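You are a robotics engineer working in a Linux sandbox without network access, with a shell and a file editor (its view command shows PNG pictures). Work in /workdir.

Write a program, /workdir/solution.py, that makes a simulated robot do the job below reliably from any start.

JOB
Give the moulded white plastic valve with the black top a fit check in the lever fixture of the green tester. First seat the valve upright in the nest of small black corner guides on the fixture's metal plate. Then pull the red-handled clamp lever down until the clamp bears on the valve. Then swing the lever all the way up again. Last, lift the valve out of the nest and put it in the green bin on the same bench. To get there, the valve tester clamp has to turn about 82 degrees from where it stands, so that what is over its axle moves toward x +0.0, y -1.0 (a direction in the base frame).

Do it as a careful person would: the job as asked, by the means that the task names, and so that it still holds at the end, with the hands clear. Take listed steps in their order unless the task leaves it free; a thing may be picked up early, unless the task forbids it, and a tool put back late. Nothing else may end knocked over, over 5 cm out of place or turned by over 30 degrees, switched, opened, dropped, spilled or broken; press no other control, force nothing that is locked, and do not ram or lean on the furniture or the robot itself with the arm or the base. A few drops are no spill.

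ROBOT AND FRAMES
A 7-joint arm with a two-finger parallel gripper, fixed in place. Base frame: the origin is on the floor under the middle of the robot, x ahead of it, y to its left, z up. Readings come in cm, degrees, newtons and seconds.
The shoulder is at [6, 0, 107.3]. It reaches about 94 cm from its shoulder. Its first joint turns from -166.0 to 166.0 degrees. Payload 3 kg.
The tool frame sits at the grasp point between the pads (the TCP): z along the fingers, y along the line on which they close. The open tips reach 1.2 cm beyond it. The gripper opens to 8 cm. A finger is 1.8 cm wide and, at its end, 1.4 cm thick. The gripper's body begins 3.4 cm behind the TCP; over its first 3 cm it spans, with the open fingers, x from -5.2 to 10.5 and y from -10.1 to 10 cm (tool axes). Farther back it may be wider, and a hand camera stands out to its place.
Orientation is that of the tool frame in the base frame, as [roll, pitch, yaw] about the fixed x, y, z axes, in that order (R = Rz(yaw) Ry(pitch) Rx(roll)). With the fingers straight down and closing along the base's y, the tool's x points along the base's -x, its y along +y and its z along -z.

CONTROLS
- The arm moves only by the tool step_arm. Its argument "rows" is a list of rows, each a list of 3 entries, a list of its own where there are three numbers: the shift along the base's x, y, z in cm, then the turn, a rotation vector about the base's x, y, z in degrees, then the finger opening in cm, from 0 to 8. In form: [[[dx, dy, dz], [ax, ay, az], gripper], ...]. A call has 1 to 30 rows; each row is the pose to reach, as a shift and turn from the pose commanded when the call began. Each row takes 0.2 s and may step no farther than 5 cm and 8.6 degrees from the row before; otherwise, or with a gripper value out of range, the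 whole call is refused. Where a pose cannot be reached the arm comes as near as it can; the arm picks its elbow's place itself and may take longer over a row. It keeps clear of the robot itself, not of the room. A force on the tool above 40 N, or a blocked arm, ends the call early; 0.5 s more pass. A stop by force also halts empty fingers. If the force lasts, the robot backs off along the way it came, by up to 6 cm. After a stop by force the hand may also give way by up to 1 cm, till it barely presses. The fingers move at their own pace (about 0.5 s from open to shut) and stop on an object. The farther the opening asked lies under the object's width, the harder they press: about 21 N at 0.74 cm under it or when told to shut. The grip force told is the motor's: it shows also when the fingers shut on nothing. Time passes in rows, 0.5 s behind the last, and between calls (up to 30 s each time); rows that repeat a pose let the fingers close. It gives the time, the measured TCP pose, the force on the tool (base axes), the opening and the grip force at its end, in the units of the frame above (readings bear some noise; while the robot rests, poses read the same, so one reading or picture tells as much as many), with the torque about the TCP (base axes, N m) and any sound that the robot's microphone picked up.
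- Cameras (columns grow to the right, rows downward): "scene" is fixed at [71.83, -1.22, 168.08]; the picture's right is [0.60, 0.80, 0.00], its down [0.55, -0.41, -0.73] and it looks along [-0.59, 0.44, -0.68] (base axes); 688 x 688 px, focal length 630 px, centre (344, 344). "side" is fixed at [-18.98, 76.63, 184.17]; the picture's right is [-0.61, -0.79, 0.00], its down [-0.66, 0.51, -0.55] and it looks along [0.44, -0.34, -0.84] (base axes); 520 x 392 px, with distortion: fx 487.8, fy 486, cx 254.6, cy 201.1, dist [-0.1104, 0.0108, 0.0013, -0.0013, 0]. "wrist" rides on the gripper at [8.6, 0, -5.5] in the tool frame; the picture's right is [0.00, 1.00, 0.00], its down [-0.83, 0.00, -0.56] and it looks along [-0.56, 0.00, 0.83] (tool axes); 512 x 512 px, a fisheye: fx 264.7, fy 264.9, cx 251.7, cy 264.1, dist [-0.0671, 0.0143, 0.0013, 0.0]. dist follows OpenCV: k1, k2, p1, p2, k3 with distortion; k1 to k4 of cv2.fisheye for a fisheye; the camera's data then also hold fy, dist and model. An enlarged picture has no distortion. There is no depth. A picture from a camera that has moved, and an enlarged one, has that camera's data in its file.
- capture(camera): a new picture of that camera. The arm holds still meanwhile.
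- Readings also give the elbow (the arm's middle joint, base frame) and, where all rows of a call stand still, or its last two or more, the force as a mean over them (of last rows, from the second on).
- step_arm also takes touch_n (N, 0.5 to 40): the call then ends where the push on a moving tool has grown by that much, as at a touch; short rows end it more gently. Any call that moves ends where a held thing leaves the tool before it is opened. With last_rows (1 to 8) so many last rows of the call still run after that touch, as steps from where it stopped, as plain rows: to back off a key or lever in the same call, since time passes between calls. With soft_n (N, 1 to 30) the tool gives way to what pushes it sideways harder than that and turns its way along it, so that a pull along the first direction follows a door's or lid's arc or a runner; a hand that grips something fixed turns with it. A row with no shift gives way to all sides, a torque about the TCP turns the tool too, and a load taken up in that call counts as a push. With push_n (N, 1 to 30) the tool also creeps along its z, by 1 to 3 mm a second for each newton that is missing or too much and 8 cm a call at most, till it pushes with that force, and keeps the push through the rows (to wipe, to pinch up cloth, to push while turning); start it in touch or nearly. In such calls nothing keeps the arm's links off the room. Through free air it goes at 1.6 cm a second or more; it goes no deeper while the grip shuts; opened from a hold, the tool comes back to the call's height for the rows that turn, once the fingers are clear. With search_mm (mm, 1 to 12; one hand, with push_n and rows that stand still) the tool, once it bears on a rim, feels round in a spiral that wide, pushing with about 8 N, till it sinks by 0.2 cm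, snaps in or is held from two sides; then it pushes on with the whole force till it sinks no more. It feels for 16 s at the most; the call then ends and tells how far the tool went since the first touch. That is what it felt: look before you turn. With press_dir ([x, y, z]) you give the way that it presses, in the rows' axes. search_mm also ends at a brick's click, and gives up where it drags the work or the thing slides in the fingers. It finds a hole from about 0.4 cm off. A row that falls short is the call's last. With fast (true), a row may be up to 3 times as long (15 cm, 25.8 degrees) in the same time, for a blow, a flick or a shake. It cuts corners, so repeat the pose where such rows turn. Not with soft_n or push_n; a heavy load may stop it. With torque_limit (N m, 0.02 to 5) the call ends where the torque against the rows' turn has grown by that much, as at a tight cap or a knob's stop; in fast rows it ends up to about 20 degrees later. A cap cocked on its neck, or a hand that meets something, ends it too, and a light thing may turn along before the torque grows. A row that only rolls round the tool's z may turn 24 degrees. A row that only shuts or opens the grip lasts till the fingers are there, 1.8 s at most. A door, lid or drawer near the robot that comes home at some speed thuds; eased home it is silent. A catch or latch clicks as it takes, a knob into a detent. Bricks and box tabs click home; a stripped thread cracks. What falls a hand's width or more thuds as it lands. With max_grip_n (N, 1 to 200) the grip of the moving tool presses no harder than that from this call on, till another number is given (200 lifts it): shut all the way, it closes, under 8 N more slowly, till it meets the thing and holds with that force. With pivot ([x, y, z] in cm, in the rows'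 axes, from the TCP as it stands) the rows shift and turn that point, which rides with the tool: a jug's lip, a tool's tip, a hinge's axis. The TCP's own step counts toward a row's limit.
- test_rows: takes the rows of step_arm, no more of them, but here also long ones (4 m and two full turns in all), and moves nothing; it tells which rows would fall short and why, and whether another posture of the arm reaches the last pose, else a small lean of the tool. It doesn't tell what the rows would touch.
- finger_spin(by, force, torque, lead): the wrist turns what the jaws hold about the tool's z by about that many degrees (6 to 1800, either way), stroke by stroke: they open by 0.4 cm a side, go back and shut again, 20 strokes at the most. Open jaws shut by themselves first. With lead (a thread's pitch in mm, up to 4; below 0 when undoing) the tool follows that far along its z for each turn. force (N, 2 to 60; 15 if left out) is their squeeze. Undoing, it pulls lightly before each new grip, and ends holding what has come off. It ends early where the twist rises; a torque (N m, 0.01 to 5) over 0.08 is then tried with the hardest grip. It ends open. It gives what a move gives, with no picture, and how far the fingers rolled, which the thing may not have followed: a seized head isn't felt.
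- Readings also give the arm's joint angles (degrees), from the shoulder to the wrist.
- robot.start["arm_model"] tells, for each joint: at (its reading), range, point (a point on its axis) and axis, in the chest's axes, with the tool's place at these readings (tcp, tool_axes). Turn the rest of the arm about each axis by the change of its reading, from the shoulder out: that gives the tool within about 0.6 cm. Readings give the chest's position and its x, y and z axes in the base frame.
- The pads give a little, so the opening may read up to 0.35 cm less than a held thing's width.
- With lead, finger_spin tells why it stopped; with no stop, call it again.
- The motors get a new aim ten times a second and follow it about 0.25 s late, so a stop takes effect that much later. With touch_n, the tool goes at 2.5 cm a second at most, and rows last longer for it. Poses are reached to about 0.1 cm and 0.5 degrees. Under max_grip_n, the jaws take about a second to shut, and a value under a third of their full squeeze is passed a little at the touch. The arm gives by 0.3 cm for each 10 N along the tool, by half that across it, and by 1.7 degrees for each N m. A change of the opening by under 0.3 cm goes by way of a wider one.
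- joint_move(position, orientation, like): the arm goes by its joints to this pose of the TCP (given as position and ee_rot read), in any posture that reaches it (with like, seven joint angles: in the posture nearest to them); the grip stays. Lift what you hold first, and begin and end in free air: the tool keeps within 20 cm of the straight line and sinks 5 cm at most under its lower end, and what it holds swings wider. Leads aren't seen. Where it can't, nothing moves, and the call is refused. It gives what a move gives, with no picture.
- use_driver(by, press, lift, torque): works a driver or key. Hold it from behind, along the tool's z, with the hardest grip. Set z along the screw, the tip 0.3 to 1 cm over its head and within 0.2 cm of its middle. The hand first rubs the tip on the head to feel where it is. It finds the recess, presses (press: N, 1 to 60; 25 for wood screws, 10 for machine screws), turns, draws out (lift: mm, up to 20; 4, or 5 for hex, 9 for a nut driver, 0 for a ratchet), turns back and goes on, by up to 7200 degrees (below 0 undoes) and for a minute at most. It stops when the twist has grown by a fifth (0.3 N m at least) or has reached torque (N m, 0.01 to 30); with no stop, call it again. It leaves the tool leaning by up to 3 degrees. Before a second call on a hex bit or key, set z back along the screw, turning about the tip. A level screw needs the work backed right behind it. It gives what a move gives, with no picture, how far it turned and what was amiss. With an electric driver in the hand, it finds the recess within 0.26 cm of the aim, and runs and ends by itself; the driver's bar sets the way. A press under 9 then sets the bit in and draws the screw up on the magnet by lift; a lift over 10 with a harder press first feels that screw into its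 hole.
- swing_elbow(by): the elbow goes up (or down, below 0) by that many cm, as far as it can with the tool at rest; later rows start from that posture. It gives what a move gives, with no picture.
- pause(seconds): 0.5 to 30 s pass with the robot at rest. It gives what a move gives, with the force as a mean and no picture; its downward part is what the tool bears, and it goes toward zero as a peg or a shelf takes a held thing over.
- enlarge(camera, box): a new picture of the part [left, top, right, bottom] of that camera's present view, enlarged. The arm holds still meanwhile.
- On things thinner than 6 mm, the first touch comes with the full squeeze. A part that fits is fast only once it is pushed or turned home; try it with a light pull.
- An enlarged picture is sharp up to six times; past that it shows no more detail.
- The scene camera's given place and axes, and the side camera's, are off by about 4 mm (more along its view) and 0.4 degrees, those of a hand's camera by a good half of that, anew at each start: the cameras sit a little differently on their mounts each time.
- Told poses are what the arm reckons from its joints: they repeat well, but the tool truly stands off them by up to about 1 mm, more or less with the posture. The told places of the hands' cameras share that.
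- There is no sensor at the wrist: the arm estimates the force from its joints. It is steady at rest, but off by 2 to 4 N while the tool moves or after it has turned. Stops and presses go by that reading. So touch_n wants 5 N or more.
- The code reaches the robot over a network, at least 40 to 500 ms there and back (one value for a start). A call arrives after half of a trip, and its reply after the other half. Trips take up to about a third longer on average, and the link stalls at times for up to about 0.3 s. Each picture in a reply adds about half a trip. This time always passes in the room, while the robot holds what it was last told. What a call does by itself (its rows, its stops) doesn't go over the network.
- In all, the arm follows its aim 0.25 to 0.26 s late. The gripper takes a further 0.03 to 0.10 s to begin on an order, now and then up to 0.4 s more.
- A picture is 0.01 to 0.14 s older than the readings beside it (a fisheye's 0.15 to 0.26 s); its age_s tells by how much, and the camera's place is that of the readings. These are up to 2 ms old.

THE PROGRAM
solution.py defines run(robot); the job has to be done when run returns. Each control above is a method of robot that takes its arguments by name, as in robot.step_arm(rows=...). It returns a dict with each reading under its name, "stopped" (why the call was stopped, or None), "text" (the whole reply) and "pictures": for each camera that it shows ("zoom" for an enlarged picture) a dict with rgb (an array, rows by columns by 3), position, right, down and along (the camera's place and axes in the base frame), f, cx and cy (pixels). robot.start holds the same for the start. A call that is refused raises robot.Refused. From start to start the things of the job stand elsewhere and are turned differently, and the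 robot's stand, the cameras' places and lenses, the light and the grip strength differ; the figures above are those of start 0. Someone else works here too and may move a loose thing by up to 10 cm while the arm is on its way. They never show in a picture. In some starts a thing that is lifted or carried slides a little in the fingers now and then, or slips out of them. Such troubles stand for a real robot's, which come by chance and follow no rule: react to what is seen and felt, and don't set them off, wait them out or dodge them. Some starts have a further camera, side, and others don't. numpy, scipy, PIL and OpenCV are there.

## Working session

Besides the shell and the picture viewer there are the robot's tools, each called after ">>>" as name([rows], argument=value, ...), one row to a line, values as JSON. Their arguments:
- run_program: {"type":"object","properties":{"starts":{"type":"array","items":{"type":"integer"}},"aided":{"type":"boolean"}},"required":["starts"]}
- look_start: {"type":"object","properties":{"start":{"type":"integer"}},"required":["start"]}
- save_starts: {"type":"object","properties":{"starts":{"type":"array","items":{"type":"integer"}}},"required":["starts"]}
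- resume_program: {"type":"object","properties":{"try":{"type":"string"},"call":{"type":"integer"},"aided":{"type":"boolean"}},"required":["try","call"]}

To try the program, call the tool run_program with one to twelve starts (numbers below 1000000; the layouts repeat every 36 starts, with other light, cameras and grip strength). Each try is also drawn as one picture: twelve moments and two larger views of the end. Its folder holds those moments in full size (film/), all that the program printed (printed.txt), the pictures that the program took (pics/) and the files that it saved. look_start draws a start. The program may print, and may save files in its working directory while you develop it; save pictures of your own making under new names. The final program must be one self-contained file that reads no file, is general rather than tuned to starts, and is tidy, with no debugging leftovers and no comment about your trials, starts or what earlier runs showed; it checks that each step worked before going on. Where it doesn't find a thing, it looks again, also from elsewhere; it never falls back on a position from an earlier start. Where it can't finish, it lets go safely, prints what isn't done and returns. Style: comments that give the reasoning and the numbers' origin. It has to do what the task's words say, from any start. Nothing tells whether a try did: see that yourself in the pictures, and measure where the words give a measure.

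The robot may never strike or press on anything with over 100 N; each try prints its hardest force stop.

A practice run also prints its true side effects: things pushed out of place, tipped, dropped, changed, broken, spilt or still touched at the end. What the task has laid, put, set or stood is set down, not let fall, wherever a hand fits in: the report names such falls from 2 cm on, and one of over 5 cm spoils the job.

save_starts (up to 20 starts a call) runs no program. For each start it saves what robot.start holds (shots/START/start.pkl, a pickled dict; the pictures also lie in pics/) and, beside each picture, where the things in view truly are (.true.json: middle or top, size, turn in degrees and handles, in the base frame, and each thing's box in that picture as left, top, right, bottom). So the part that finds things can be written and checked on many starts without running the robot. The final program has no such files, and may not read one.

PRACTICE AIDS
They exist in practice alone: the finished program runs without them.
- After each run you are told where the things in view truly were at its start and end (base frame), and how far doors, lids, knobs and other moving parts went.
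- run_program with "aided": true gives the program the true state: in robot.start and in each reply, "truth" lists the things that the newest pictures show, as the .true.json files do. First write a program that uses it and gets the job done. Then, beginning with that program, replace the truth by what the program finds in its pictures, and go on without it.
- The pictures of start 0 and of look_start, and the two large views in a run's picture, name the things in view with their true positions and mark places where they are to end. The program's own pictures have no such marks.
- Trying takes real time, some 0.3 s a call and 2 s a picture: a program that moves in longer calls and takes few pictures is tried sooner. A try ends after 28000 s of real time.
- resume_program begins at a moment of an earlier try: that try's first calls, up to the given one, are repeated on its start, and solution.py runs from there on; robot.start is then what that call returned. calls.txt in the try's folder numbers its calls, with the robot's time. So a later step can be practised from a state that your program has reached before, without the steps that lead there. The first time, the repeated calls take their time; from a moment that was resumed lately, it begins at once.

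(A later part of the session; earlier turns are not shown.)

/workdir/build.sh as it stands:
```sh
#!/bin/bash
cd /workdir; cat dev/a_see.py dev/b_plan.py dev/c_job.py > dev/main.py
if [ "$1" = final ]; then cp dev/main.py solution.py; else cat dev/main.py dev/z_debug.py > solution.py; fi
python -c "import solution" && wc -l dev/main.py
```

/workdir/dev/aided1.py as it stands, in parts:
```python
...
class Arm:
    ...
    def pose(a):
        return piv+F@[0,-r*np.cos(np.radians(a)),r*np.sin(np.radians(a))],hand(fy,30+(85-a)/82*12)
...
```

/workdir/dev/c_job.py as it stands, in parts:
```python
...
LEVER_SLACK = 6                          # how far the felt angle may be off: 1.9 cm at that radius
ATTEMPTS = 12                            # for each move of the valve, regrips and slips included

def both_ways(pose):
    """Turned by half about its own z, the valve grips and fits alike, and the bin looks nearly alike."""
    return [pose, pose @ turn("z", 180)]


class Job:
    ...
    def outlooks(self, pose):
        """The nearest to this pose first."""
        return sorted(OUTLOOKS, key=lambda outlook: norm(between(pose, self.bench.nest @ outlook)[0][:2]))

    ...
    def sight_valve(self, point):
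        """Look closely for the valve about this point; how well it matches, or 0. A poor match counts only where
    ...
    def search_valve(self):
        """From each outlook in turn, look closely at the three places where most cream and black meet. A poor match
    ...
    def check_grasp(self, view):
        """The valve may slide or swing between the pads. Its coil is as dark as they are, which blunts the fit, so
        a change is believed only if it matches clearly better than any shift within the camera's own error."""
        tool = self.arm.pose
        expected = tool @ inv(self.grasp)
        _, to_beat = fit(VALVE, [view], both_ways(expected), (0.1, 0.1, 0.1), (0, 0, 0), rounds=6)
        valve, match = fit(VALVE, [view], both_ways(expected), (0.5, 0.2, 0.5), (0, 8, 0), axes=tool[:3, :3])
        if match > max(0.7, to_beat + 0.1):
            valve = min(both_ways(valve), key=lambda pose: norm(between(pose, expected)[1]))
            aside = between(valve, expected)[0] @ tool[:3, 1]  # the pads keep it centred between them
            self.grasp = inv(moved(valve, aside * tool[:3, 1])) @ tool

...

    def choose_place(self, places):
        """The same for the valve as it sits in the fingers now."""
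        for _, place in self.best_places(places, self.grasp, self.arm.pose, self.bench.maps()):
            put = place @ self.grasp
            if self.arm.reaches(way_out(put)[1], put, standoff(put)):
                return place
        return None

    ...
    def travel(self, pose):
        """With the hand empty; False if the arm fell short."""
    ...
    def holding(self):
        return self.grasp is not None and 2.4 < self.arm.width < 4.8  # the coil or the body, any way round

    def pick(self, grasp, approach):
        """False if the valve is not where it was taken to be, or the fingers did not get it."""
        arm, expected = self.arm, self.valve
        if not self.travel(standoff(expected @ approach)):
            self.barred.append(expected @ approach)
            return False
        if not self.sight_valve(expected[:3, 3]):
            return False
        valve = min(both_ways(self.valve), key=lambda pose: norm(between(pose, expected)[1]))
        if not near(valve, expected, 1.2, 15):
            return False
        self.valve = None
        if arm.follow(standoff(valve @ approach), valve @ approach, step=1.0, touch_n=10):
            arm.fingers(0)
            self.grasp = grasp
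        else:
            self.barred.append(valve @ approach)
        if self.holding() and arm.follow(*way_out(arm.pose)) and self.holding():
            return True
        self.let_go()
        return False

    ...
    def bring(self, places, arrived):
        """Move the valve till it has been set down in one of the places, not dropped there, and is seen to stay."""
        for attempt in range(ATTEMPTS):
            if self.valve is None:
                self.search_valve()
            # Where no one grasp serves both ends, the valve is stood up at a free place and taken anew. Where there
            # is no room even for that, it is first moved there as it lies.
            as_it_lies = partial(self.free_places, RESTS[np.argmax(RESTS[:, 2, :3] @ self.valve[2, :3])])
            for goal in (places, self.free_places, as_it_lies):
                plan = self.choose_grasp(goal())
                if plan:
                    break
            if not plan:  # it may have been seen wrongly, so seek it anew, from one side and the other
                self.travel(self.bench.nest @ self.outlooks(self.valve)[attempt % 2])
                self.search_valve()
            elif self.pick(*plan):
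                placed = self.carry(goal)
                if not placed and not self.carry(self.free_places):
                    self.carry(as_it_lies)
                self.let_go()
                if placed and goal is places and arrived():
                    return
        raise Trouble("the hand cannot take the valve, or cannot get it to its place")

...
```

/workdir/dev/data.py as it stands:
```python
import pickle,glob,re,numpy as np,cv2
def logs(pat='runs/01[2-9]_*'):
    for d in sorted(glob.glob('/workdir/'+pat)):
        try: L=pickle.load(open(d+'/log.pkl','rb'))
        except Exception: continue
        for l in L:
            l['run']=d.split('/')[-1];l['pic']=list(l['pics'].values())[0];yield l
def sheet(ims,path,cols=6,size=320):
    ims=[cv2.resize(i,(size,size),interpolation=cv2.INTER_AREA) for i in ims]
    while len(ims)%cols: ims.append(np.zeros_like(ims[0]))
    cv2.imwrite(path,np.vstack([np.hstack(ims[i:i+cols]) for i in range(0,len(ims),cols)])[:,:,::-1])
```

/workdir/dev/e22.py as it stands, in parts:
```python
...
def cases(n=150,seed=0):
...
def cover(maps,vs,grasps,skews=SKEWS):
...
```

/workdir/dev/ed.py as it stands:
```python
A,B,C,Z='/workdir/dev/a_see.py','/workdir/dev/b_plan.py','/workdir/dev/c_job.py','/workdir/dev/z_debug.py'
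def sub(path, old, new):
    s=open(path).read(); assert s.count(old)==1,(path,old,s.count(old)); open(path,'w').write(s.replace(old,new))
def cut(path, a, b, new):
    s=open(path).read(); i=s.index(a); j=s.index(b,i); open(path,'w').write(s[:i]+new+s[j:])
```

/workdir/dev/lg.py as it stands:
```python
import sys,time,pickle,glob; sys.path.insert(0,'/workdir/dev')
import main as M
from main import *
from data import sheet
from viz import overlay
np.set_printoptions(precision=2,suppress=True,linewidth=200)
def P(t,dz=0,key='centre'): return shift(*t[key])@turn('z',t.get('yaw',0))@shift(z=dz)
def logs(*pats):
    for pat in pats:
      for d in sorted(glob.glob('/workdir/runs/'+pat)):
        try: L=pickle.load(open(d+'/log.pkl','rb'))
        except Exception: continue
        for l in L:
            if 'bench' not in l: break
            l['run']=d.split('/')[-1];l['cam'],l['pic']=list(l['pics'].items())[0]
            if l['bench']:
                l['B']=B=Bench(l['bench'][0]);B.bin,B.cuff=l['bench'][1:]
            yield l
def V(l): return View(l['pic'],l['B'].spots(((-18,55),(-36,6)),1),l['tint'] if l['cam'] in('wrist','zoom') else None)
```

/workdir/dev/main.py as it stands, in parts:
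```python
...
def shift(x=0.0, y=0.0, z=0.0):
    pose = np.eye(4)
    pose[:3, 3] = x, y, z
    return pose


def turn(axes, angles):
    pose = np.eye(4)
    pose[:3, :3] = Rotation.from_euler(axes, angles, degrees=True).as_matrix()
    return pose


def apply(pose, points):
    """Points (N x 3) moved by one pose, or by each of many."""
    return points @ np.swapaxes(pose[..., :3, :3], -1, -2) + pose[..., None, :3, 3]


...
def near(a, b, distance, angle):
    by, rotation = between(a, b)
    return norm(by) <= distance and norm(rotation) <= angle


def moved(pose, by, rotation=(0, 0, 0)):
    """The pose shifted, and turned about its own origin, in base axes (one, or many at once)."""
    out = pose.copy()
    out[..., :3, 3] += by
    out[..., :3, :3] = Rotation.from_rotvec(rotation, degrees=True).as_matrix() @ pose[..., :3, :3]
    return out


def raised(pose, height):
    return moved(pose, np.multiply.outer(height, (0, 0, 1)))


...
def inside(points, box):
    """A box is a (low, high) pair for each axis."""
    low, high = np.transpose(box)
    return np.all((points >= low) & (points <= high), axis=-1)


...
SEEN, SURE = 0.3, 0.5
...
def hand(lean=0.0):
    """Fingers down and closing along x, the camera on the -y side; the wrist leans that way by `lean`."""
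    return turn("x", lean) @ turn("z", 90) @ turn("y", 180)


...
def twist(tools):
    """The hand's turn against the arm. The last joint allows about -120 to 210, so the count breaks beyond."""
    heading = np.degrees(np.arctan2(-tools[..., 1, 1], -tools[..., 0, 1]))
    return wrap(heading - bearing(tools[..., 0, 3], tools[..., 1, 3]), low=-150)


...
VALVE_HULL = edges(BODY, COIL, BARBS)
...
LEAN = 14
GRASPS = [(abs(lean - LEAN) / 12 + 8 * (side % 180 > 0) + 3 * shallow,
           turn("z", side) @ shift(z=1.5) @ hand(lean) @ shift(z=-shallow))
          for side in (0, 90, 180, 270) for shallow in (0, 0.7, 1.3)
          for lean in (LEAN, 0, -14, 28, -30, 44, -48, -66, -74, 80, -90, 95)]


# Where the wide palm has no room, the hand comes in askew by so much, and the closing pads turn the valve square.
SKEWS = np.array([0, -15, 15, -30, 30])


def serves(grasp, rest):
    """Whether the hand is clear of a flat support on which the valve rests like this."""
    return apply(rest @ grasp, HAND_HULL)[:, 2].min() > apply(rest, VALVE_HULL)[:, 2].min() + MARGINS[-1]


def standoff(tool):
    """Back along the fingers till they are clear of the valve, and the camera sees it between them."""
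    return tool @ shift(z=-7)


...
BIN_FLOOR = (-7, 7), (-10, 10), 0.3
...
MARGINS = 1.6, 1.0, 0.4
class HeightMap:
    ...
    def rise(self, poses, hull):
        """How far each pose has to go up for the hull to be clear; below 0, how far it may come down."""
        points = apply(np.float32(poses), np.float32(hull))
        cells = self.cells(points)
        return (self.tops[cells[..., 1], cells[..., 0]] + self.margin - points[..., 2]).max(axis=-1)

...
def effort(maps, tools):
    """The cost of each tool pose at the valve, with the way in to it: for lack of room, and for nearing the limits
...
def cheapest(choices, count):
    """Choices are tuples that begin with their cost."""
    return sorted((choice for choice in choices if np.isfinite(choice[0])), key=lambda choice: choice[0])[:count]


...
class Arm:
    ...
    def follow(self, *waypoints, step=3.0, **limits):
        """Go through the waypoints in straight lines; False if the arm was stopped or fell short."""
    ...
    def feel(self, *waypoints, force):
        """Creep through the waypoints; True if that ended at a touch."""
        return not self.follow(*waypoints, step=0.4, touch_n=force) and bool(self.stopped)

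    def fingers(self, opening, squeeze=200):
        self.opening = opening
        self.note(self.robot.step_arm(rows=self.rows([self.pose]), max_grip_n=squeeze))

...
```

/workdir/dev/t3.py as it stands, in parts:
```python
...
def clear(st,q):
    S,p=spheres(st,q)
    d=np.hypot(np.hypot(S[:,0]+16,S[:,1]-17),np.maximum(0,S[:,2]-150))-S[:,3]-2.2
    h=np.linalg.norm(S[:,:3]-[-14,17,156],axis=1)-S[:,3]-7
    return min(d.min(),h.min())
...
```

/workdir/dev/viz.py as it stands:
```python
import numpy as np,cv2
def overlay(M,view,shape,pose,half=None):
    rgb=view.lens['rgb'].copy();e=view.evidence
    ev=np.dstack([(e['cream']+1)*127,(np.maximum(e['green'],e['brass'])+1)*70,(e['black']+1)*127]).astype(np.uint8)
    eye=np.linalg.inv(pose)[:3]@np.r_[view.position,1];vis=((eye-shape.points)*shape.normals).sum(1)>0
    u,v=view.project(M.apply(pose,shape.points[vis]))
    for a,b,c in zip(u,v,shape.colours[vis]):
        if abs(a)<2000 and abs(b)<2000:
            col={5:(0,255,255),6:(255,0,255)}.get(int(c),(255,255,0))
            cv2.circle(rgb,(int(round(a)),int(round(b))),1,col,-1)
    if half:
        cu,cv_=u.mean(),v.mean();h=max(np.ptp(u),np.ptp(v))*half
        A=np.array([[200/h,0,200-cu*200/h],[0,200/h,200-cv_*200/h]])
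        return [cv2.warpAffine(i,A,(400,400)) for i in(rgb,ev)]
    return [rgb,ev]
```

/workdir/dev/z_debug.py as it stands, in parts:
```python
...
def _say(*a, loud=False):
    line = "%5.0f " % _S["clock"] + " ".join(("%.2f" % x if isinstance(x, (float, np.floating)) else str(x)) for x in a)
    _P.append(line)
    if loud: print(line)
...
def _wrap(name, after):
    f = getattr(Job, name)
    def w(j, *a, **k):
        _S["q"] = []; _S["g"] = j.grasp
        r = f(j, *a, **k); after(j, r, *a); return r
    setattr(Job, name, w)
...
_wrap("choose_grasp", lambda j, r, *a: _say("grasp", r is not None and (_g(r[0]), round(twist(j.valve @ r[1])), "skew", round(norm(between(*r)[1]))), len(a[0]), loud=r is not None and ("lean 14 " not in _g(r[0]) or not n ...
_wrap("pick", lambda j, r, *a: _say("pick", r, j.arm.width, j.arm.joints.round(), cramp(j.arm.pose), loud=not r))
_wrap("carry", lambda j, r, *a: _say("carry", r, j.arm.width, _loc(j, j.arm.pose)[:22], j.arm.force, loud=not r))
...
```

```bash
cd /workdir && grep " held " runs/019_*/trace.txt runs/02*/trace.txt | python -c "
import sys,re,ast
import numpy as np
n=0
for l in sys.stdin:
    m=re.search(r'held (\[.*?\]) fit \[(.*?)\].*true \[(.*?)\]',l)
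    if not m: continue
    q=ast.literal_eval(m.group(1));f,t=(np.array(m.group(i).split(),float) for i in (2,3));n+=1
    if q[1]>q[0]+.13: print(l[5:22],q,f,t,'ADOPTED' in l)
print(n)
"; grep -n "" runs/027_start54/calls.txt | sed -n '58,75p'
```

```text
022_start1/trace. [0.45, 0.85] [1.8 0.1 2.9] [1.8 0.3 2.5] True
027_start54/trace [0.21, 0.57] [1.6 0.3 2.5] [1.9 0.3 2.5] False
027_start54/trace [0.26, 0.66] [1.6 0.4 2.5] [1.9 0.3 2.6] False
027_start54/trace [0.33, 0.76] [1.6 0.4 2.6] [1.9 0.3 2.6] True
406
58:58 121.8 s step_arm
59:59 123.2 s step_arm
60:60 128.1 s step_arm
61:61 128.2 s capture
62:62 129.5 s enlarge
63:63 133.4 s test_rows
64:64 138.4 s step_arm
65:65 139.4 s step_arm
66:66 139.5 s enlarge
67:67 144.9 s step_arm
68:68 146.4 s step_arm
69:69 147.6 s step_arm
70:70 148.1 s test_rows
71:71 151.9 s step_arm
72:72 153.0 s step_arm
73:73 154.4 s step_arm
74:74 159.0 s step_arm
75:75 159.1 s capture
```

```bash
cd /workdir && grep " held \| pick " runs/019_*/trace.txt runs/02*/trace.txt | python -c "
import sys,re,ast
import numpy as np
T=[]
for l in sys.stdin:
    m=re.search(r'held (\[.*?\]) fit \[(.*?)\].*true \[(.*?)\] (\d+)',l)
    if not m: continue
    q=ast.literal_eval(m.group(1));f,t=(np.array(m.group(i).split(),float) for i in (2,3))
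    if q[1]>q[0]+.07 and q[1]<q[0]+.14: print('diff',l[5:22],q,f,t,'ADOPTED' in l)
    if 'lean 1' in l and (np.linalg.norm(t-[.36,0,1.46])>.75 or int(m.group(4))>3): print('off',l[5:140])
"
```

```text
off 019_start10/trace.txt:  142 held [0.84, 0.81] fit [ 1.1 -0.2  1.2] side 180 lean 13 a true [ 1.1 -0.   2. ] 0 tcp [  0.2 -12.2   8.4]  
off 019_start10/trace.txt:  147 held [0.86, 0.84] fit [ 0.9 -0.2  1.4] side 180 lean 15 a true [ 1.1 -0.   2.1] 0 tcp [ 11.2 -16.3   8. ]  
off 019_start10/trace.txt:  151 held [0.86, 0.83] fit [ 1.2 -0.1  1. ] side 180 lean 11 a true [1.1 0.  2. ] 0 tcp [ 21.4 -21.3   7.6]  

off 019_start10/trace.txt:  156 held [0.81, 0.85] fit [ 0.7 -0.1  1.6] side 180 lean 17 a true [1.1 0.  2. ] 0 tcp [ 32.5 -23.1  11. ]  

diff 019_start26/trace [0.8, 0.92] [ 0.2 -0.1  1.7] [ 0.5 -0.   1.5] True
off 019_start26/trace.txt:  181 held [0.87, 0.82] fit [ 0.2 -0.1  1.5] side 180 lean 18 a true [ 0.5 -0.   1.5] 4 tcp [ 47.3 -20.6   8.3]  
off 019_start26/trace.txt:  186 held [0.49, 0.51] fit [ 0.4 -0.2  1.1] side 180 lean 13 a true [ 0.5 -0.1  1.5] 8 tcp [ 47.5 -17.    6.3]  
diff 019_start8/trace. [0.83, 0.9] [0.2 0.2 1.5] [ 0.2 -0.   1.5] False
diff 019_start8/trace. [0.83, 0.9] [0.2 0.1 1.5] [ 0.2 -0.1  1.5] False
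diff 021_start22/trace [0.82, 0.89] [-0.2 -0.   2.2] [ 0.4 -0.   1.5] False
diff 022_start1/trace. [0.83, 0.91] [-0.1  0.1  1.8] [ 0.  -0.   1.4] False
diff 024_start14/trace [0.77, 0.85] [0.7 0.  0.7] [0.5 0.1 1.4] False
off 024_start35/trace.txt:  192 held [0.92, 0.8] fit [ 1.1 -0.1  1. ] side -0 lean 10 at true [ 0.8 -0.   2.2] 0 tcp [  0.  -12.4   8.4]  

off 024_start35/trace.txt:  199 held [0.94, 0.88] fit [ 1.  -0.1  1.3] side -0 lean 12 at true [0.8 0.  2.2] 0 tcp [  8.3 -20.8   8.1]  

diff 025_start48/trace [0.82, 0.89] [0.  0.  1.8] [0.6 0.  1.3] False
```

```bash
cd /workdir/dev && python - <<'E'
from ed import *
sub(B,'''          for lean in (LEAN, 0, -14, 28, -30, 44, -48, -66, -74, 80, -90, 95)]

''','''          for lean in (LEAN, 0, -14, 28, -30, 44, -48, -66, -74, 80, -90, 95)]
# A lying valve with no room at its coil is taken by a barb instead, which turns the hand by a quarter.
GRASPS += [(12 + 3 * shallow,
            turn("z", side) @ shift(3.5, 0, -1.9) @ turn("zy", (flip, 90)) @ hand(lean) @ shift(z=-shallow))
           for side in (0, 180) for flip in (0, 180) for shallow in (0, 0.7) for lean in (-90, -60, 60, 90)]
''')
sub(C,'2.4 < self.arm.width < 4.8  # the coil or the body, any way round','0.8 < self.arm.width < 4.8  # a barb, the coil or the body')
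sub(C,'if match > max(0.7, to_beat + 0.1):','if match > max(SURE, to_beat + 0.1):')
E
cd ..; ./build.sh; cd dev; python - <<'E'
from lg import *
for c,g in GRASPS[144:152]+GRASPS[152:156]: print(g[:3,2],g[:3,1],g[:3,3])
E
```

```text
1066 dev/main.py
[-0. -1. -0.] [-0.  0.  1.] [ 3.5  0.  -1.9]
[-0.5  -0.87 -0.  ] [-0.  0.  1.] [ 3.5  0.  -1.9]
[-0.5   0.87 -0.  ] [-0.  0.  1.] [ 3.5  0.  -1.9]
[-0.  1. -0.] [0. 0. 1.] [ 3.5  0.  -1.9]
[-0. -1. -0.] [-0.  0.  1.] [ 3.5  0.7 -1.9]
[-0.5  -0.87 -0.  ] [-0.  0.  1.] [ 3.85  0.61 -1.9 ]
[-0.5   0.87 -0.  ] [-0.  0.  1.] [ 3.85 -0.61 -1.9 ]
[-0.  1. -0.] [0. 0. 1.] [ 3.5 -0.7 -1.9]
[-0.  1. -0.] [ 0. -0. -1.] [ 3.5  0.  -1.9]
[-0.5   0.87 -0.  ] [ 0. -0. -1.] [ 3.5  0.  -1.9]
[-0.5  -0.87 -0.  ] [ 0. -0. -1.] [ 3.5  0.  -1.9]
[-0. -1.  0.] [ 0. -0. -1.] [ 3.5  0.  -1.9]
```

>>> resume_program(try="runs/027_start54", call=74, aided=true)

```text
start 54: the program ran to its end; ended at 309 s after 61 calls; force stops 0; side effects: solenoid valve was let fall 5 cm into its place; picture: runs/028_start54/film.png
truly, at the start (base frame, cm): solenoid valve middle [9.7, 38.9, 88.3], turned -122.0 degrees; valve tester nest top [20.0, 63.0, 87.0], turned 0.0 degrees; valve tester clamp middle [20.0, 69.5, 106.8], turned to 85.0 degrees (shut -3.0, open 85.0); parts bin middle [37.7, 36.7, 88.0], turned 164.0 degrees; hose cuff middle [2.6, 38.0, 87.7], turned 90.0 degrees
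truly, at the end (base frame, cm): solenoid valve middle [24.3, 47.6, 86.7], turned -59.0 degrees; valve tester nest top [20.0, 63.0, 87.0], turned 0.0 degrees; valve tester clamp middle [20.0, 69.5, 106.8], turned to 85.0 degrees (shut -3.0, open 85.0); parts bin middle [37.7, 36.7, 88.0], turned 164.0 degrees; hose cuff middle [2.6, 38.0, 87.7], turned 90.0 degrees; valve tester power switch middle [36.7, 54.9, 95.0], turned to 90.0 degrees (shut 0.0, open 90.0); valve tester left sealing cup middle [13.0, 63.0, 88.7], slid to -0.0 (shut 0.0, open 2.6); valve tester right sealing cup middle [27.0, 63.0, 88.7], slid to -0.0 (shut 0.0, open 2.6); valve tester air dial middle [44.5, 54.9, 95.0], turned to 0.0 degrees (shut 0.0, open 120.0); valve tester start button middle [52.3, 55.4, 95.0], slid to -0.0 (shut 0.0, open 0.4)
truly, parts that move: valve tester clamp turns from -3 (shut) to 85 (open) degrees: 85 at the start, 85 to 85 on the way, 85 at the end; valve tester power switch turns from 0 (shut) to 90 (open) degrees: 90 at the start, 90 to 90 on the way, 90 at the end; valve tester air dial turns from 0 (shut) to 120 (open) degrees: 0 at the start, 0 to 0 on the way, 0 at the end; valve tester start button slides from 0 (shut) to 4 (open) mm: -0 at the start, -0 to -0 on the way, -0 at the end; valve tester right sealing cup slides from 0 (shut) to 26 (open) mm: -0 at the start, -0 to -0 on the way, -0 at the end; valve tester left sealing cup slides from 0 (shut) to 26 (open) mm: -0 at the start, -0 to -0 on the way, -0 at the end; valve bench top drawer slides from 0 (shut) to 382 (open) mm: 0 at the start, 0 to 0 on the way, 0 at the end; valve bench middle drawer slides from 0 (shut) to 382 (open) mm: 0 at the start, 0 to 0 on the way, 0 at the end
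  176 valve [0.63, 0.64] [  4.8 -15.1  -0.4] yaw -57 tilt 90 err [-0.2  0.4] 1 ttilt 90
  176 grasp ('side -90 lean 90 at [ 3.5  0.  -1.9]', -93, 'skew', 30) 180
  187 valve [0.76, 0.73] [  5.3 -15.5  -0.4] yaw -56 tilt 90 err [0.3 0.1] 1 ttilt 90
  195 pick False 6.01 [ 60.  -2.   6. 139.   0.  44.  92.] 0.00
  202 valve [0.64, 0.65] [  4.4 -15.2  -0.4] yaw -59 tilt 90 err [-0.1  0.5] 1 ttilt 90
  202 grasp ('side 90 lean 78 at [ 3.5 -0.7 -1.9]', 84, 'skew', 30) 180
  211 valve [0.79, 0.79] [  4.2 -15.7  -0.4] yaw -61 tilt 90 err [-0.4  0.1] -1 ttilt 90
  219 pick False 6.01 [ 71.  -4.  -4. 141.  -0.  43. -82.] 0.00
  224 valve [0.67, 0.68] [  4.4 -15.3  -0.4] yaw -59 tilt 90 err [-0.1  0.5] 0 ttilt 90
  224 valve [0.65, 0.65] [  4.4 -15.3  -0.4] yaw -60 tilt 90 err [-0.1  0.5] -0 ttilt 90
  236 valve [0.63, 0.63, 0.66] [  4.3 -15.4  -0.4] yaw -59 tilt 90 err [-0.3  0.5] 0 ttilt 90
  245 valve [0.64, 0.64] [  4.4 -15.4  -0.4] yaw -59 tilt 90 err [-0.1  0.5] 0 ttilt 90
  254 valve [0.62, 0.62, 0.64] [  4.2 -15.4  -0.4] yaw -59 tilt 90 err [-0.3  0.5] 1 ttilt 90
  262 valve [0.67, 0.67] [  4.4 -15.3  -0.4] yaw -60 tilt 90 err [-0.2  0.6] -1 ttilt 90
  270 valve [0.62, 0.62, 0.64] [  4.4 -15.2  -0.4] yaw -61 tilt 90 err [-0.2  0.6] -2 ttilt 90
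  279 valve [0.67, 0.68] [  4.4 -15.3  -0.4] yaw -60 tilt 90 err [-0.2  0.5] -1 ttilt 90
  288 valve [0.62, 0.62, 0.64] [  4.4 -15.3  -0.4] yaw -60 tilt 90 err [-0.2  0.5] -0 ttilt 90
  299 valve [0.67, 0.67, 0.68] [  4.4 -15.3  -0.4] yaw -59 tilt 90 err [-0.1  0.5] 0 ttilt 90
  308 valve [0.62, 0.62, 0.64] [  4.4 -15.3  -0.4] yaw -61 tilt 90 err [-0.2  0.5] -1 ttilt 90
Stopped: the hand cannot take the valve, or cannot get it to its place. Not done: seat the valve in the nest; pull the clamp down on it; swing the lever up; put the valve in the bin.
```

```bash
cd /workdir && sed -n 74,110p runs/028_start54/calls.txt; ls runs/028_start54/pics | head -30; cd dev; python - <<'E'
from lg import *
L=[l for l in logs('028_*') if l['cam']=='zoom']
sheet([l['pic']['rgb'] for l in L[2:8]],'/workdir/pics/x.png',3,440)
E
```

```text
74 159.0 s step_arm
75 160.1 s pause
76 160.2 s capture
77 160.4 s capture
78 162.8 s test_rows
79 164.6 s step_arm
80 164.7 s capture
81 165.2 s enlarge
82 170.7 s step_arm
83 170.8 s enlarge
84 176.4 s step_arm
85 176.4 s capture
86 177.4 s enlarge
87 180.2 s test_rows
88 185.3 s step_arm
89 187.3 s step_arm
90 187.4 s enlarge
91 192.4 s step_arm
92 193.2 s step_arm
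93 194.6 s step_arm
94 199.6 s step_arm
95 201.6 s step_arm
96 201.7 s capture
97 202.7 s enlarge
98 206.3 s test_rows
99 211.1 s step_arm
100 211.2 s enlarge
101 216.5 s step_arm
102 217.3 s step_arm
103 218.7 s step_arm
104 223.5 s step_arm
105 223.6 s capture
106 224.9 s enlarge
107 228.3 s capture
108 229.3 s enlarge
109 236.1 s step_arm
110 236.2 s capture
099_scene.json
099_scene.png
100_wrist.json
100_wrist.png
103_wrist.json
103_wrist.png
104_zoom.json
104_zoom.png
107_zoom.json
107_zoom.png
109_wrist.json
109_wrist.png
110_zoom.json
110_zoom.png
115_zoom.json
115_zoom.png
122_wrist.json
122_wrist.png
123_zoom.json
123_zoom.png
127_zoom.json
127_zoom.png
133_wrist.json
133_wrist.png
134_zoom.json
134_zoom.png
135_wrist.json
135_wrist.png
137_zoom.json
137_zoom.png
```

View /workdir/pics/x.png

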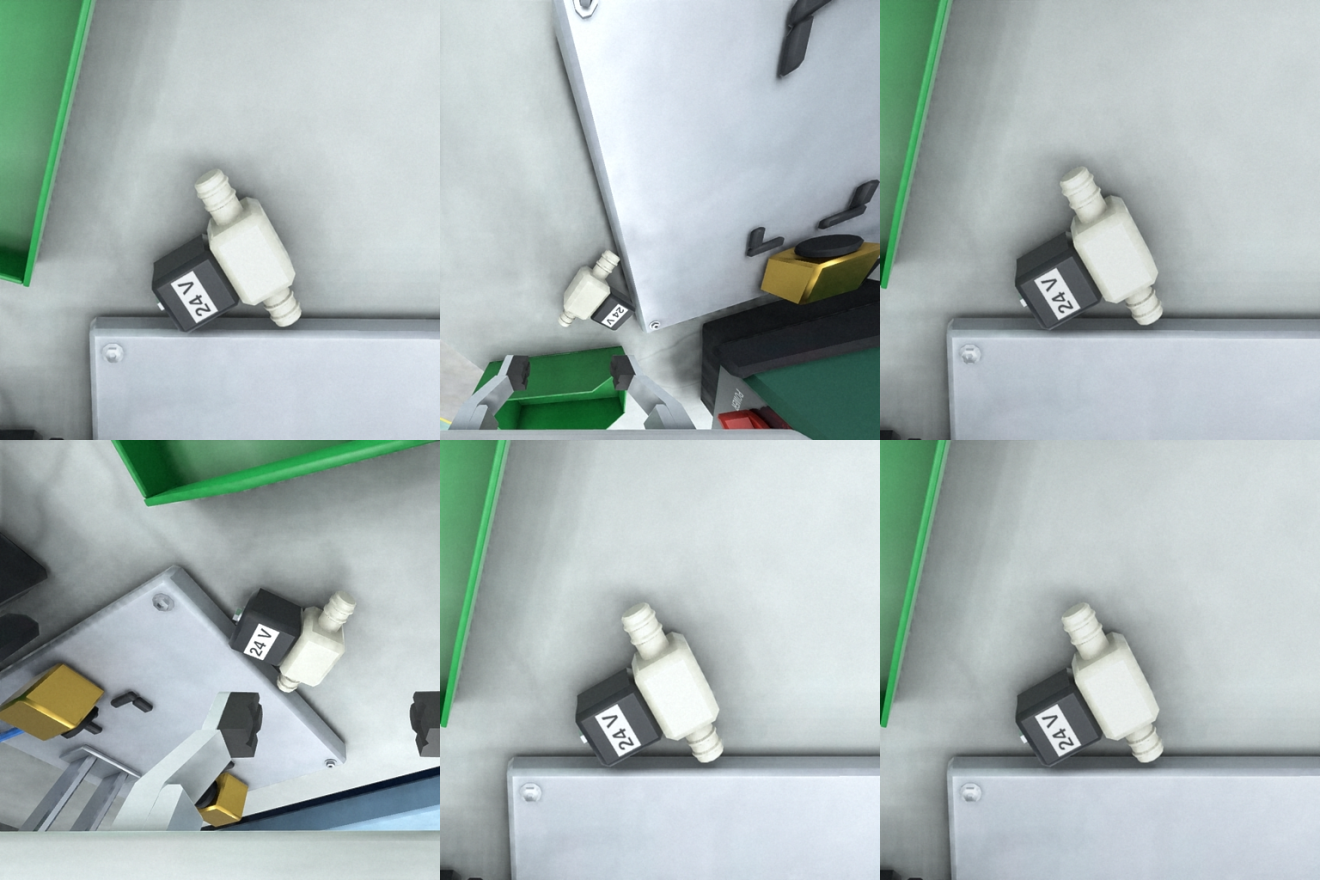

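```bash
cd /workdir && cat dev/main.py > solution.py && cat >> solution.py <<'E'

np.set_printoptions(precision=2, suppress=True)
def run(robot):
    arm = Arm(robot)
    def truth(tag):
        r = robot.capture(camera="wrist")
        print(tag, arm.pose[:3, 3], arm.force, [(t["centre"], t["yaw"], t["tilt"]) for t in r["truth"] if t["name"] == "solenoid valve"])
        return [t for t in r["truth"] if t["name"] == "solenoid valve"][0]
    for way, depth, yaw, opening in (((-4, -4, 0), .25, 0, 0), ((-5, 0, 0), .25, 0, 1.5), ((0, -4, 0), .12, 0, 0), ((4, 2, 0), .4, 0, 0)):
        c = truth("before")["centre"]
        top = shift(c[0], c[1], 88.26 + 1.2) @ turn("z", yaw) @ hand()
        arm.opening = opening
        arm.follow(raised(top, 8)); arm.follow(raised(top, 1))
        print(arm.feel(raised(top, -1), force=6), arm.pose[2, 3] - top[2, 3], arm.force)
        p = raised(top, -depth)
        arm.follow(p); print(arm.pose[2, 3] - top[2, 3], arm.force)
        print(arm.follow(p, moved(p, way), step=.5, touch_n=20), arm.force)
        arm.opening = 6
        arm.follow(raised(arm.pose, 1)); arm.follow(raised(arm.pose, 10))
    truth("end")
E
```

```text
(no output)
```

>>> resume_program(try="runs/027_start54", call=74, aided=true)

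```text
start 54: the program ran to its end; ended at 203 s after 33 calls; force stops 1, the hardest at 40 N; side effects: none; picture: runs/029_start54/film.png
truly, at the start (base frame, cm): solenoid valve middle [9.7, 38.9, 88.3], turned -122.0 degrees; valve tester nest top [20.0, 63.0, 87.0], turned 0.0 degrees; valve tester clamp middle [20.0, 69.5, 106.8], turned to 85.0 degrees (shut -3.0, open 85.0); parts bin middle [37.7, 36.7, 88.0], turned 164.0 degrees; hose cuff middle [2.6, 38.0, 87.7], turned 90.0 degrees
truly, at the end (base frame, cm): solenoid valve middle [13.3, 40.9, 86.7], turned -59.0 degrees; valve tester nest top [20.0, 63.0, 87.0], turned 0.0 degrees; valve tester clamp middle [20.0, 69.5, 106.8], turned to 85.0 degrees (shut -3.0, open 85.0); parts bin middle [37.7, 36.7, 88.0], turned 164.0 degrees; hose cuff middle [2.6, 38.0, 87.7], turned 90.0 degrees; valve tester left sealing cup middle [13.0, 63.0, 88.7], slid to -0.0 (shut 0.0, open 2.6); valve tester power switch middle [36.7, 54.9, 95.0], turned to 90.0 degrees (shut 0.0, open 90.0); valve tester right sealing cup middle [27.0, 63.0, 88.7], slid to -0.0 (shut 0.0, open 2.6); valve tester air dial middle [44.5, 54.9, 95.0], turned to 0.0 degrees (shut 0.0, open 120.0); valve bench top drawer middle [31.0, 47.3, 67.3], slid to 0.0 (shut 0.0, open 38.2); valve tester start button middle [52.3, 55.4, 95.0], slid to -0.0 (shut 0.0, open 0.4)
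truly, parts that move: valve tester clamp turns from -3 (shut) to 85 (open) degrees: 85 at the start, 85 to 85 on the way, 85 at the end; valve tester power switch turns from 0 (shut) to 90 (open) degrees: 90 at the start, 90 to 90 on the way, 90 at the end; valve tester air dial turns from 0 (shut) to 120 (open) degrees: 0 at the start, 0 to 0 on the way, 0 at the end; valve tester start button slides from 0 (shut) to 4 (open) mm: -0 at the start, -0 to -0 on the way, -0 at the end; valve tester right sealing cup slides from 0 (shut) to 26 (open) mm: -0 at the start, -0 to -0 on the way, -0 at the end; valve tester left sealing cup slides from 0 (shut) to 26 (open) mm: -0 at the start, -0 to -0 on the way, -0 at the end; valve bench top drawer slides from 0 (shut) to 382 (open) mm: 0 at the start, 0 to 0 on the way, 0 at the end; valve bench middle drawer slides from 0 (shut) to 382 (open) mm: 0 at the start, 0 to 0 on the way, 0 at the end
before [ 27.7   41.45 119.05] [ 0.9  3.2 -0.2] [([24.7, 47.9, 86.7], -57.0, 90)]
True 0.1799999999999926 [1.6 0.2 1. ]
0.1799999999999926 [ 2.4 -0.8  8.3]
True [-0.2 -2.1 18.3]
before [20.61 43.85 99.78] [-1.6 -1.  -0.3] [([18.4, 43.9, 86.7], -57.0, 90)]
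True 0.1799999999999926 [-1.3 -1.9  3.9]
0.18999999999999773 [-1.   1.1  7.6]
True [ 2.5  0.1 21.2]
before [13.37 43.72 99.78] [ 0.5  0.6 -0.3] [([11.4, 43.9, 86.7], -57.0, 90)]
True 0.1699999999999875 [-0.6 -0.1  0.3]
0.1699999999999875 [-0.8 -1.9  8. ]
True [ 0.7  3.2 13.1]
before [11.48 40.04 99.61] [0.2 0.2 1.4] [([12.4, 40.4, 86.7], -58.0, 90)]
True 0.1699999999999875 [0.3 0.2 1.3]
0.1699999999999875 [ 0.6 -0.4 15.2]
False [-0.1  3.2  1.2]
end [ 13.03  40.86 100.6 ] [ 0.1  1.8 -0.5] [([13.3, 40.9, 86.7], -59.0, 90)]
```

```bash
cd /workdir/dev && python - <<'E'
from ed import *
cut(B,'# A lying valve with no room at its coil','\n# Where the wide palm','')
sub(C,'0.8 < self.arm.width < 4.8  # a barb, the coil or the body','2.4 < self.arm.width < 4.8  # the coil or the body, any way round')
cut(C,'    def pick(self, grasp, approach):','        if arm.follow(standoff(valve @ approach), valve @ approach','''    def close_in(self, approach):
        """Go to the standoff of this pose in the valve's frame, and look again. The valve's pose, or None if it is
        not where it was taken to be."""
        expected = self.valve
        if not self.travel(standoff(expected @ approach)):
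            self.barred.append(expected @ approach)
        elif self.sight_valve(expected[:3, 3]):
            return next((pose for pose in both_ways(self.valve) if near(pose, expected, 1.2, 15)), None)
        return None

    def drag(self, approach, by):
        """The shut fingers press on the valve's top and slide it; their rubber holds better than the bench."""
        arm, valve = self.arm, self.close_in(approach)
        if valve is not None:
            arm.fingers(0)
            if arm.feel(raised(valve @ approach, 1.2), raised(valve @ approach, -0.7), force=6):
                arm.follow(moved(arm.pose, by), step=0.5, push_n=6, press_dir=[0, 0, -1])
            arm.follow(raised(arm.pose, 1.2), standoff(arm.pose))
            self.valve = None

    def pick(self, grasp, approach):
        """False if the fingers did not get the valve."""
        arm, valve = self.arm, self.close_in(approach)
        if valve is None:
            return False
        self.valve = None
''')
sub(C,'''    def choose_place(self, places):''','''    def choose_drag(self):
        """The cheapest straight way, level and clear, on which to slide the valve to where a grasp has room: the
        hand's pose on its top, in the valve's frame, and the shift."""
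        valve, maps, choices = self.valve, self.bench.maps(), []
        costs, grasps = map(np.array, zip(*(item for item in GRASPS if serves(item[1], valve))))
        top = shift(*valve[:2, 3], apply(valve, VALVE_HULL)[:, 2].max() + 1.2)
        tools = np.array([top @ turn("z", yaw) @ hand(lean) for yaw in range(0, 360, 30) for lean in (0, -30, 30)])
        for heading, length in itertools.product(range(0, 360, 20), (5, 10, 15)):
            way = np.array([shift(*turn("z", heading)[:2, 0] * part) for part in np.linspace(0, length, 6)])
            # At first it may touch what it lies against, so only the rest of its way has to be clear.
            if abs(maps[-1].rise(way[1:] @ valve, VALVE_HULL) - MARGINS[-1]).max() < 0.2:
                cost = (costs + effort(maps, way[-1] @ valve @ grasps)).min() + length / 5
                choices += [(cost + more, tool, way[-1])
                            for more, tool in zip(effort(maps, way[:, None] @ tools).max(axis=0), tools)]
        for _, tool, slide in cheapest(choices, 20):
            if self.arm.reaches(standoff(tool), tool, slide @ tool, standoff(slide @ tool)):
                return inv(valve) @ tool, slide[:3, 3]
        return None

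    def choose_place(self, places):''')
cut(C,'            if not plan:  # it may have been seen wrongly','            elif self.pick(*plan):','''            if not plan:
                # It may have been seen wrongly, so it is sought anew, from one side and the other. Failing that, it
                # is slid out of its corner.
                way = self.choose_drag() if attempt % 2 else None
                if way:
                    self.drag(*way)
                else:
                    self.travel(self.bench.nest @ self.outlooks(self.valve)[attempt // 2 % 2])
                    self.search_valve()
''')
sub(Z,'_wrap("pick"','_wrap("choose_drag", lambda j, r, *a: _say("drag", r and (r[1], (j.valve @ r[0])[:3, 2]), loud=True))\n_wrap("drag", lambda j, r, *a: _say("dragged", j.arm.stopped, loud=True))\n_wrap("pick"')
E
cd ..; ./build.sh; cd dev; cat > e24.py <<'E'
from e22 import *
class A:
    def reaches(s,*w): return all(-120<twist(p)<210 for p in w)
j=Job.__new__(Job);j.arm=A();j.barred=[]
out=[];T=[]
for B,vs in cases(40):
    j.bench=B;a=cover(B.maps(),vs,GRASPS);b=a.copy()
    for i in np.where(~a)[0]:
        j.valve=vs[i];t=time.time();b[i]=j.choose_drag() is not None;T.append(time.time()-t)
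    l=inv(B.nest)@vs;inb=inside((inv(B.bin)@vs)[:,:2,3],BIN_FLOOR[:2])
    out+=list(np.c_[l[:,:2,3],l[:,2,2]>.9,inb,a,b])
R=np.array(out)
for name,m in (('upright',(R[:,2]==1)&(R[:,3]==0)),('lying',(R[:,2]==0)&(R[:,3]==0)),('upright in bin',(R[:,2]==1)&(R[:,3]==1)),('lying in bin',(R[:,2]==0)&(R[:,3]==1))):
    print(name,m.sum(),(1-R[m,4:].mean(0))*100)
print(R[(R[:,5]==0)][:40,:4].round().tolist(),np.mean(T),max(T))
E
timeout 570 python e24.py
```

```text
1101 dev/main.py
upright 263 [1.52 1.14]
lying 483 [15.94  3.52]
upright in bin 38 [7.89 0.  ]
lying in bin 47 [59.57 25.53]
[[45.0, -6.0, 1.0, 0.0], [27.0, -17.0, 0.0, 0.0], [32.0, -15.0, 0.0, 1.0], [36.0, -22.0, 0.0, 1.0], [38.0, -18.0, 0.0, 1.0], [28.0, -15.0, 0.0, 1.0], [32.0, -13.0, 0.0, 0.0], [18.0, -13.0, 0.0, 0.0], [20.0, -14.0, 0.0, 0.0], [51.0, -24.0, 0.0, 1.0], [8.0, -11.0, 0.0, 0.0], [42.0, -18.0, 0.0, 1.0], [30.0, -13.0, 0.0, 0.0], [2.0, -1.0, 0.0, 0.0], [32.0, -14.0, 0.0, 0.0], [1.0, -1.0, 0.0, 0.0], [36.0, -16.0, 0.0, 0.0], [9.0, -26.0, 0.0, 1.0], [28.0, -15.0, 1.0, 0.0], [10.0, -20.0, 0.0, 1.0], [36.0, -19.0, 0.0, 1.0], [17.0, -14.0, 0.0, 0.0], [33.0, -29.0, 0.0, 1.0], [20.0, -14.0, 0.0, 0.0], [-1.0, -1.0, 0.0, 0.0], [25.0, -11.0, 1.0, 0.0], [39.0, -13.0, 0.0, 0.0], [0.0, -1.0, 0.0, 0.0], [24.0, -15.0, 0.0, 1.0], [-1.0, -2.0, 0.0, 0.0], [18.0, -14.0, 0.0, 0.0], [36.0, -28.0, 0.0, 1.0]] 0.9480532535484859 2.7505946159362793
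```

>>> resume_program(try="runs/027_start54", call=74, aided=true)

```text
start 54: the program ran to its end; ended at 436 s after 132 calls; force stops 0; side effects: none; picture: runs/030_start54/film.png
truly, at the start (base frame, cm): solenoid valve middle [9.7, 38.9, 88.3], turned -122.0 degrees; valve tester nest top [20.0, 63.0, 87.0], turned 0.0 degrees; valve tester clamp middle [20.0, 69.5, 106.8], turned to 85.0 degrees (shut -3.0, open 85.0); parts bin middle [37.7, 36.7, 88.0], turned 164.0 degrees; hose cuff middle [2.6, 38.0, 87.7], turned 90.0 degrees
truly, at the end (base frame, cm): solenoid valve middle [37.1, 36.8, 88.6], turned -16.0 degrees; valve tester nest top [20.0, 63.0, 87.0], turned 0.0 degrees; valve tester clamp middle [20.0, 69.5, 106.8], turned to 85.0 degrees (shut -3.0, open 85.0); parts bin middle [37.7, 36.7, 88.0], turned 164.0 degrees; valve tester power switch middle [36.7, 54.9, 95.0], turned to 90.0 degrees (shut 0.0, open 90.0); valve tester air dial middle [44.5, 54.9, 95.0], turned to 0.0 degrees (shut 0.0, open 120.0); valve tester start button middle [52.3, 55.4, 95.0], slid to -0.0 (shut 0.0, open 0.4); valve tester right sealing cup middle [27.0, 63.0, 88.7], slid to -0.0 (shut 0.0, open 2.6); valve tester left sealing cup middle [13.0, 63.0, 88.7], slid to -0.0 (shut 0.0, open 2.6); hose cuff middle [2.6, 38.0, 87.7], turned 90.0 degrees
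truly, parts that move: valve tester clamp turns from -3 (shut) to 85 (open) degrees: 85 at the start, -0.7 to 85 on the way, 85 at the end; valve tester power switch turns from 0 (shut) to 90 (open) degrees: 90 at the start, 90 to 90 on the way, 90 at the end; valve tester air dial turns from 0 (shut) to 120 (open) degrees: 0 at the start, 0 to 0 on the way, 0 at the end; valve tester start button slides from 0 (shut) to 4 (open) mm: -0 at the start, -0 to -0 on the way, -0 at the end; valve tester right sealing cup slides from 0 (shut) to 26 (open) mm: -0 at the start, -0 to -0 on the way, -0 at the end; valve tester left sealing cup slides from 0 (shut) to 26 (open) mm: -0 at the start, -0 to -0 on the way, -0 at the end; valve bench top drawer slides from 0 (shut) to 382 (open) mm: 0 at the start, 0 to 0 on the way, 0 at the end; valve bench middle drawer slides from 0 (shut) to 382 (open) mm: 0 at the start, 0 to 0 on the way, 0 at the end
  179 valve [0.65, 0.66] [  4.8 -15.1  -0.4] yaw -58 tilt 90 err [-0.2  0.4] -0 ttilt 90
  179 valve [0.63, 0.64] [  4.8 -15.1  -0.4] yaw -58 tilt 90 err [-0.2  0.5] -1 ttilt 90
  179 drag (array([-7.7, -6.4,  0. ]), array([ 0.,  0., -1.]))
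  199 valve [0.87, 0.87] [  4.8 -15.2  -0.4] yaw -58 tilt 90 err [-0.2  0.4] -1 ttilt 90
  214 dragged None
  218 valve [0.54, 0.54, 0.57] [ -3.  -21.5  -0.4] yaw -57 tilt 90 err [-0.2  0.5] 0 ttilt 90
  218 grasp ('side 180 lean -74 at [-0.  -0.7  1.7]', 139, 'skew', 0) 2
  243 valve [0.87, 0.86] [ -3.  -22.3  -0.4] yaw -57 tilt 90 err [-0.2 -0.3] 1 ttilt 90
  253 carry False 3.19 [ -1.1 -21.    3.5] ya [ 0.5 -2.  -1.3]
```

```bash
cd /workdir/dev && python - <<'E'
from ed import *
sub(C,'''            # At first it may touch what it lies against, so only the rest of its way has to be clear.
            if abs(maps[-1].rise(way[1:] @ valve, VALVE_HULL) - MARGINS[-1]).max() < 0.2:''','''            # It starts in touch with what it lies against, and may brush the nest's low guides.
            if abs(maps[-1].rise(way[1:] @ valve, VALVE_HULL) - MARGINS[-1]).max() < 0.5:''')
sub(C,'ATTEMPTS = 12 ','ATTEMPTS = 16 ')
E
cd ..; ./build.sh
```

```text
1101 dev/main.py
```

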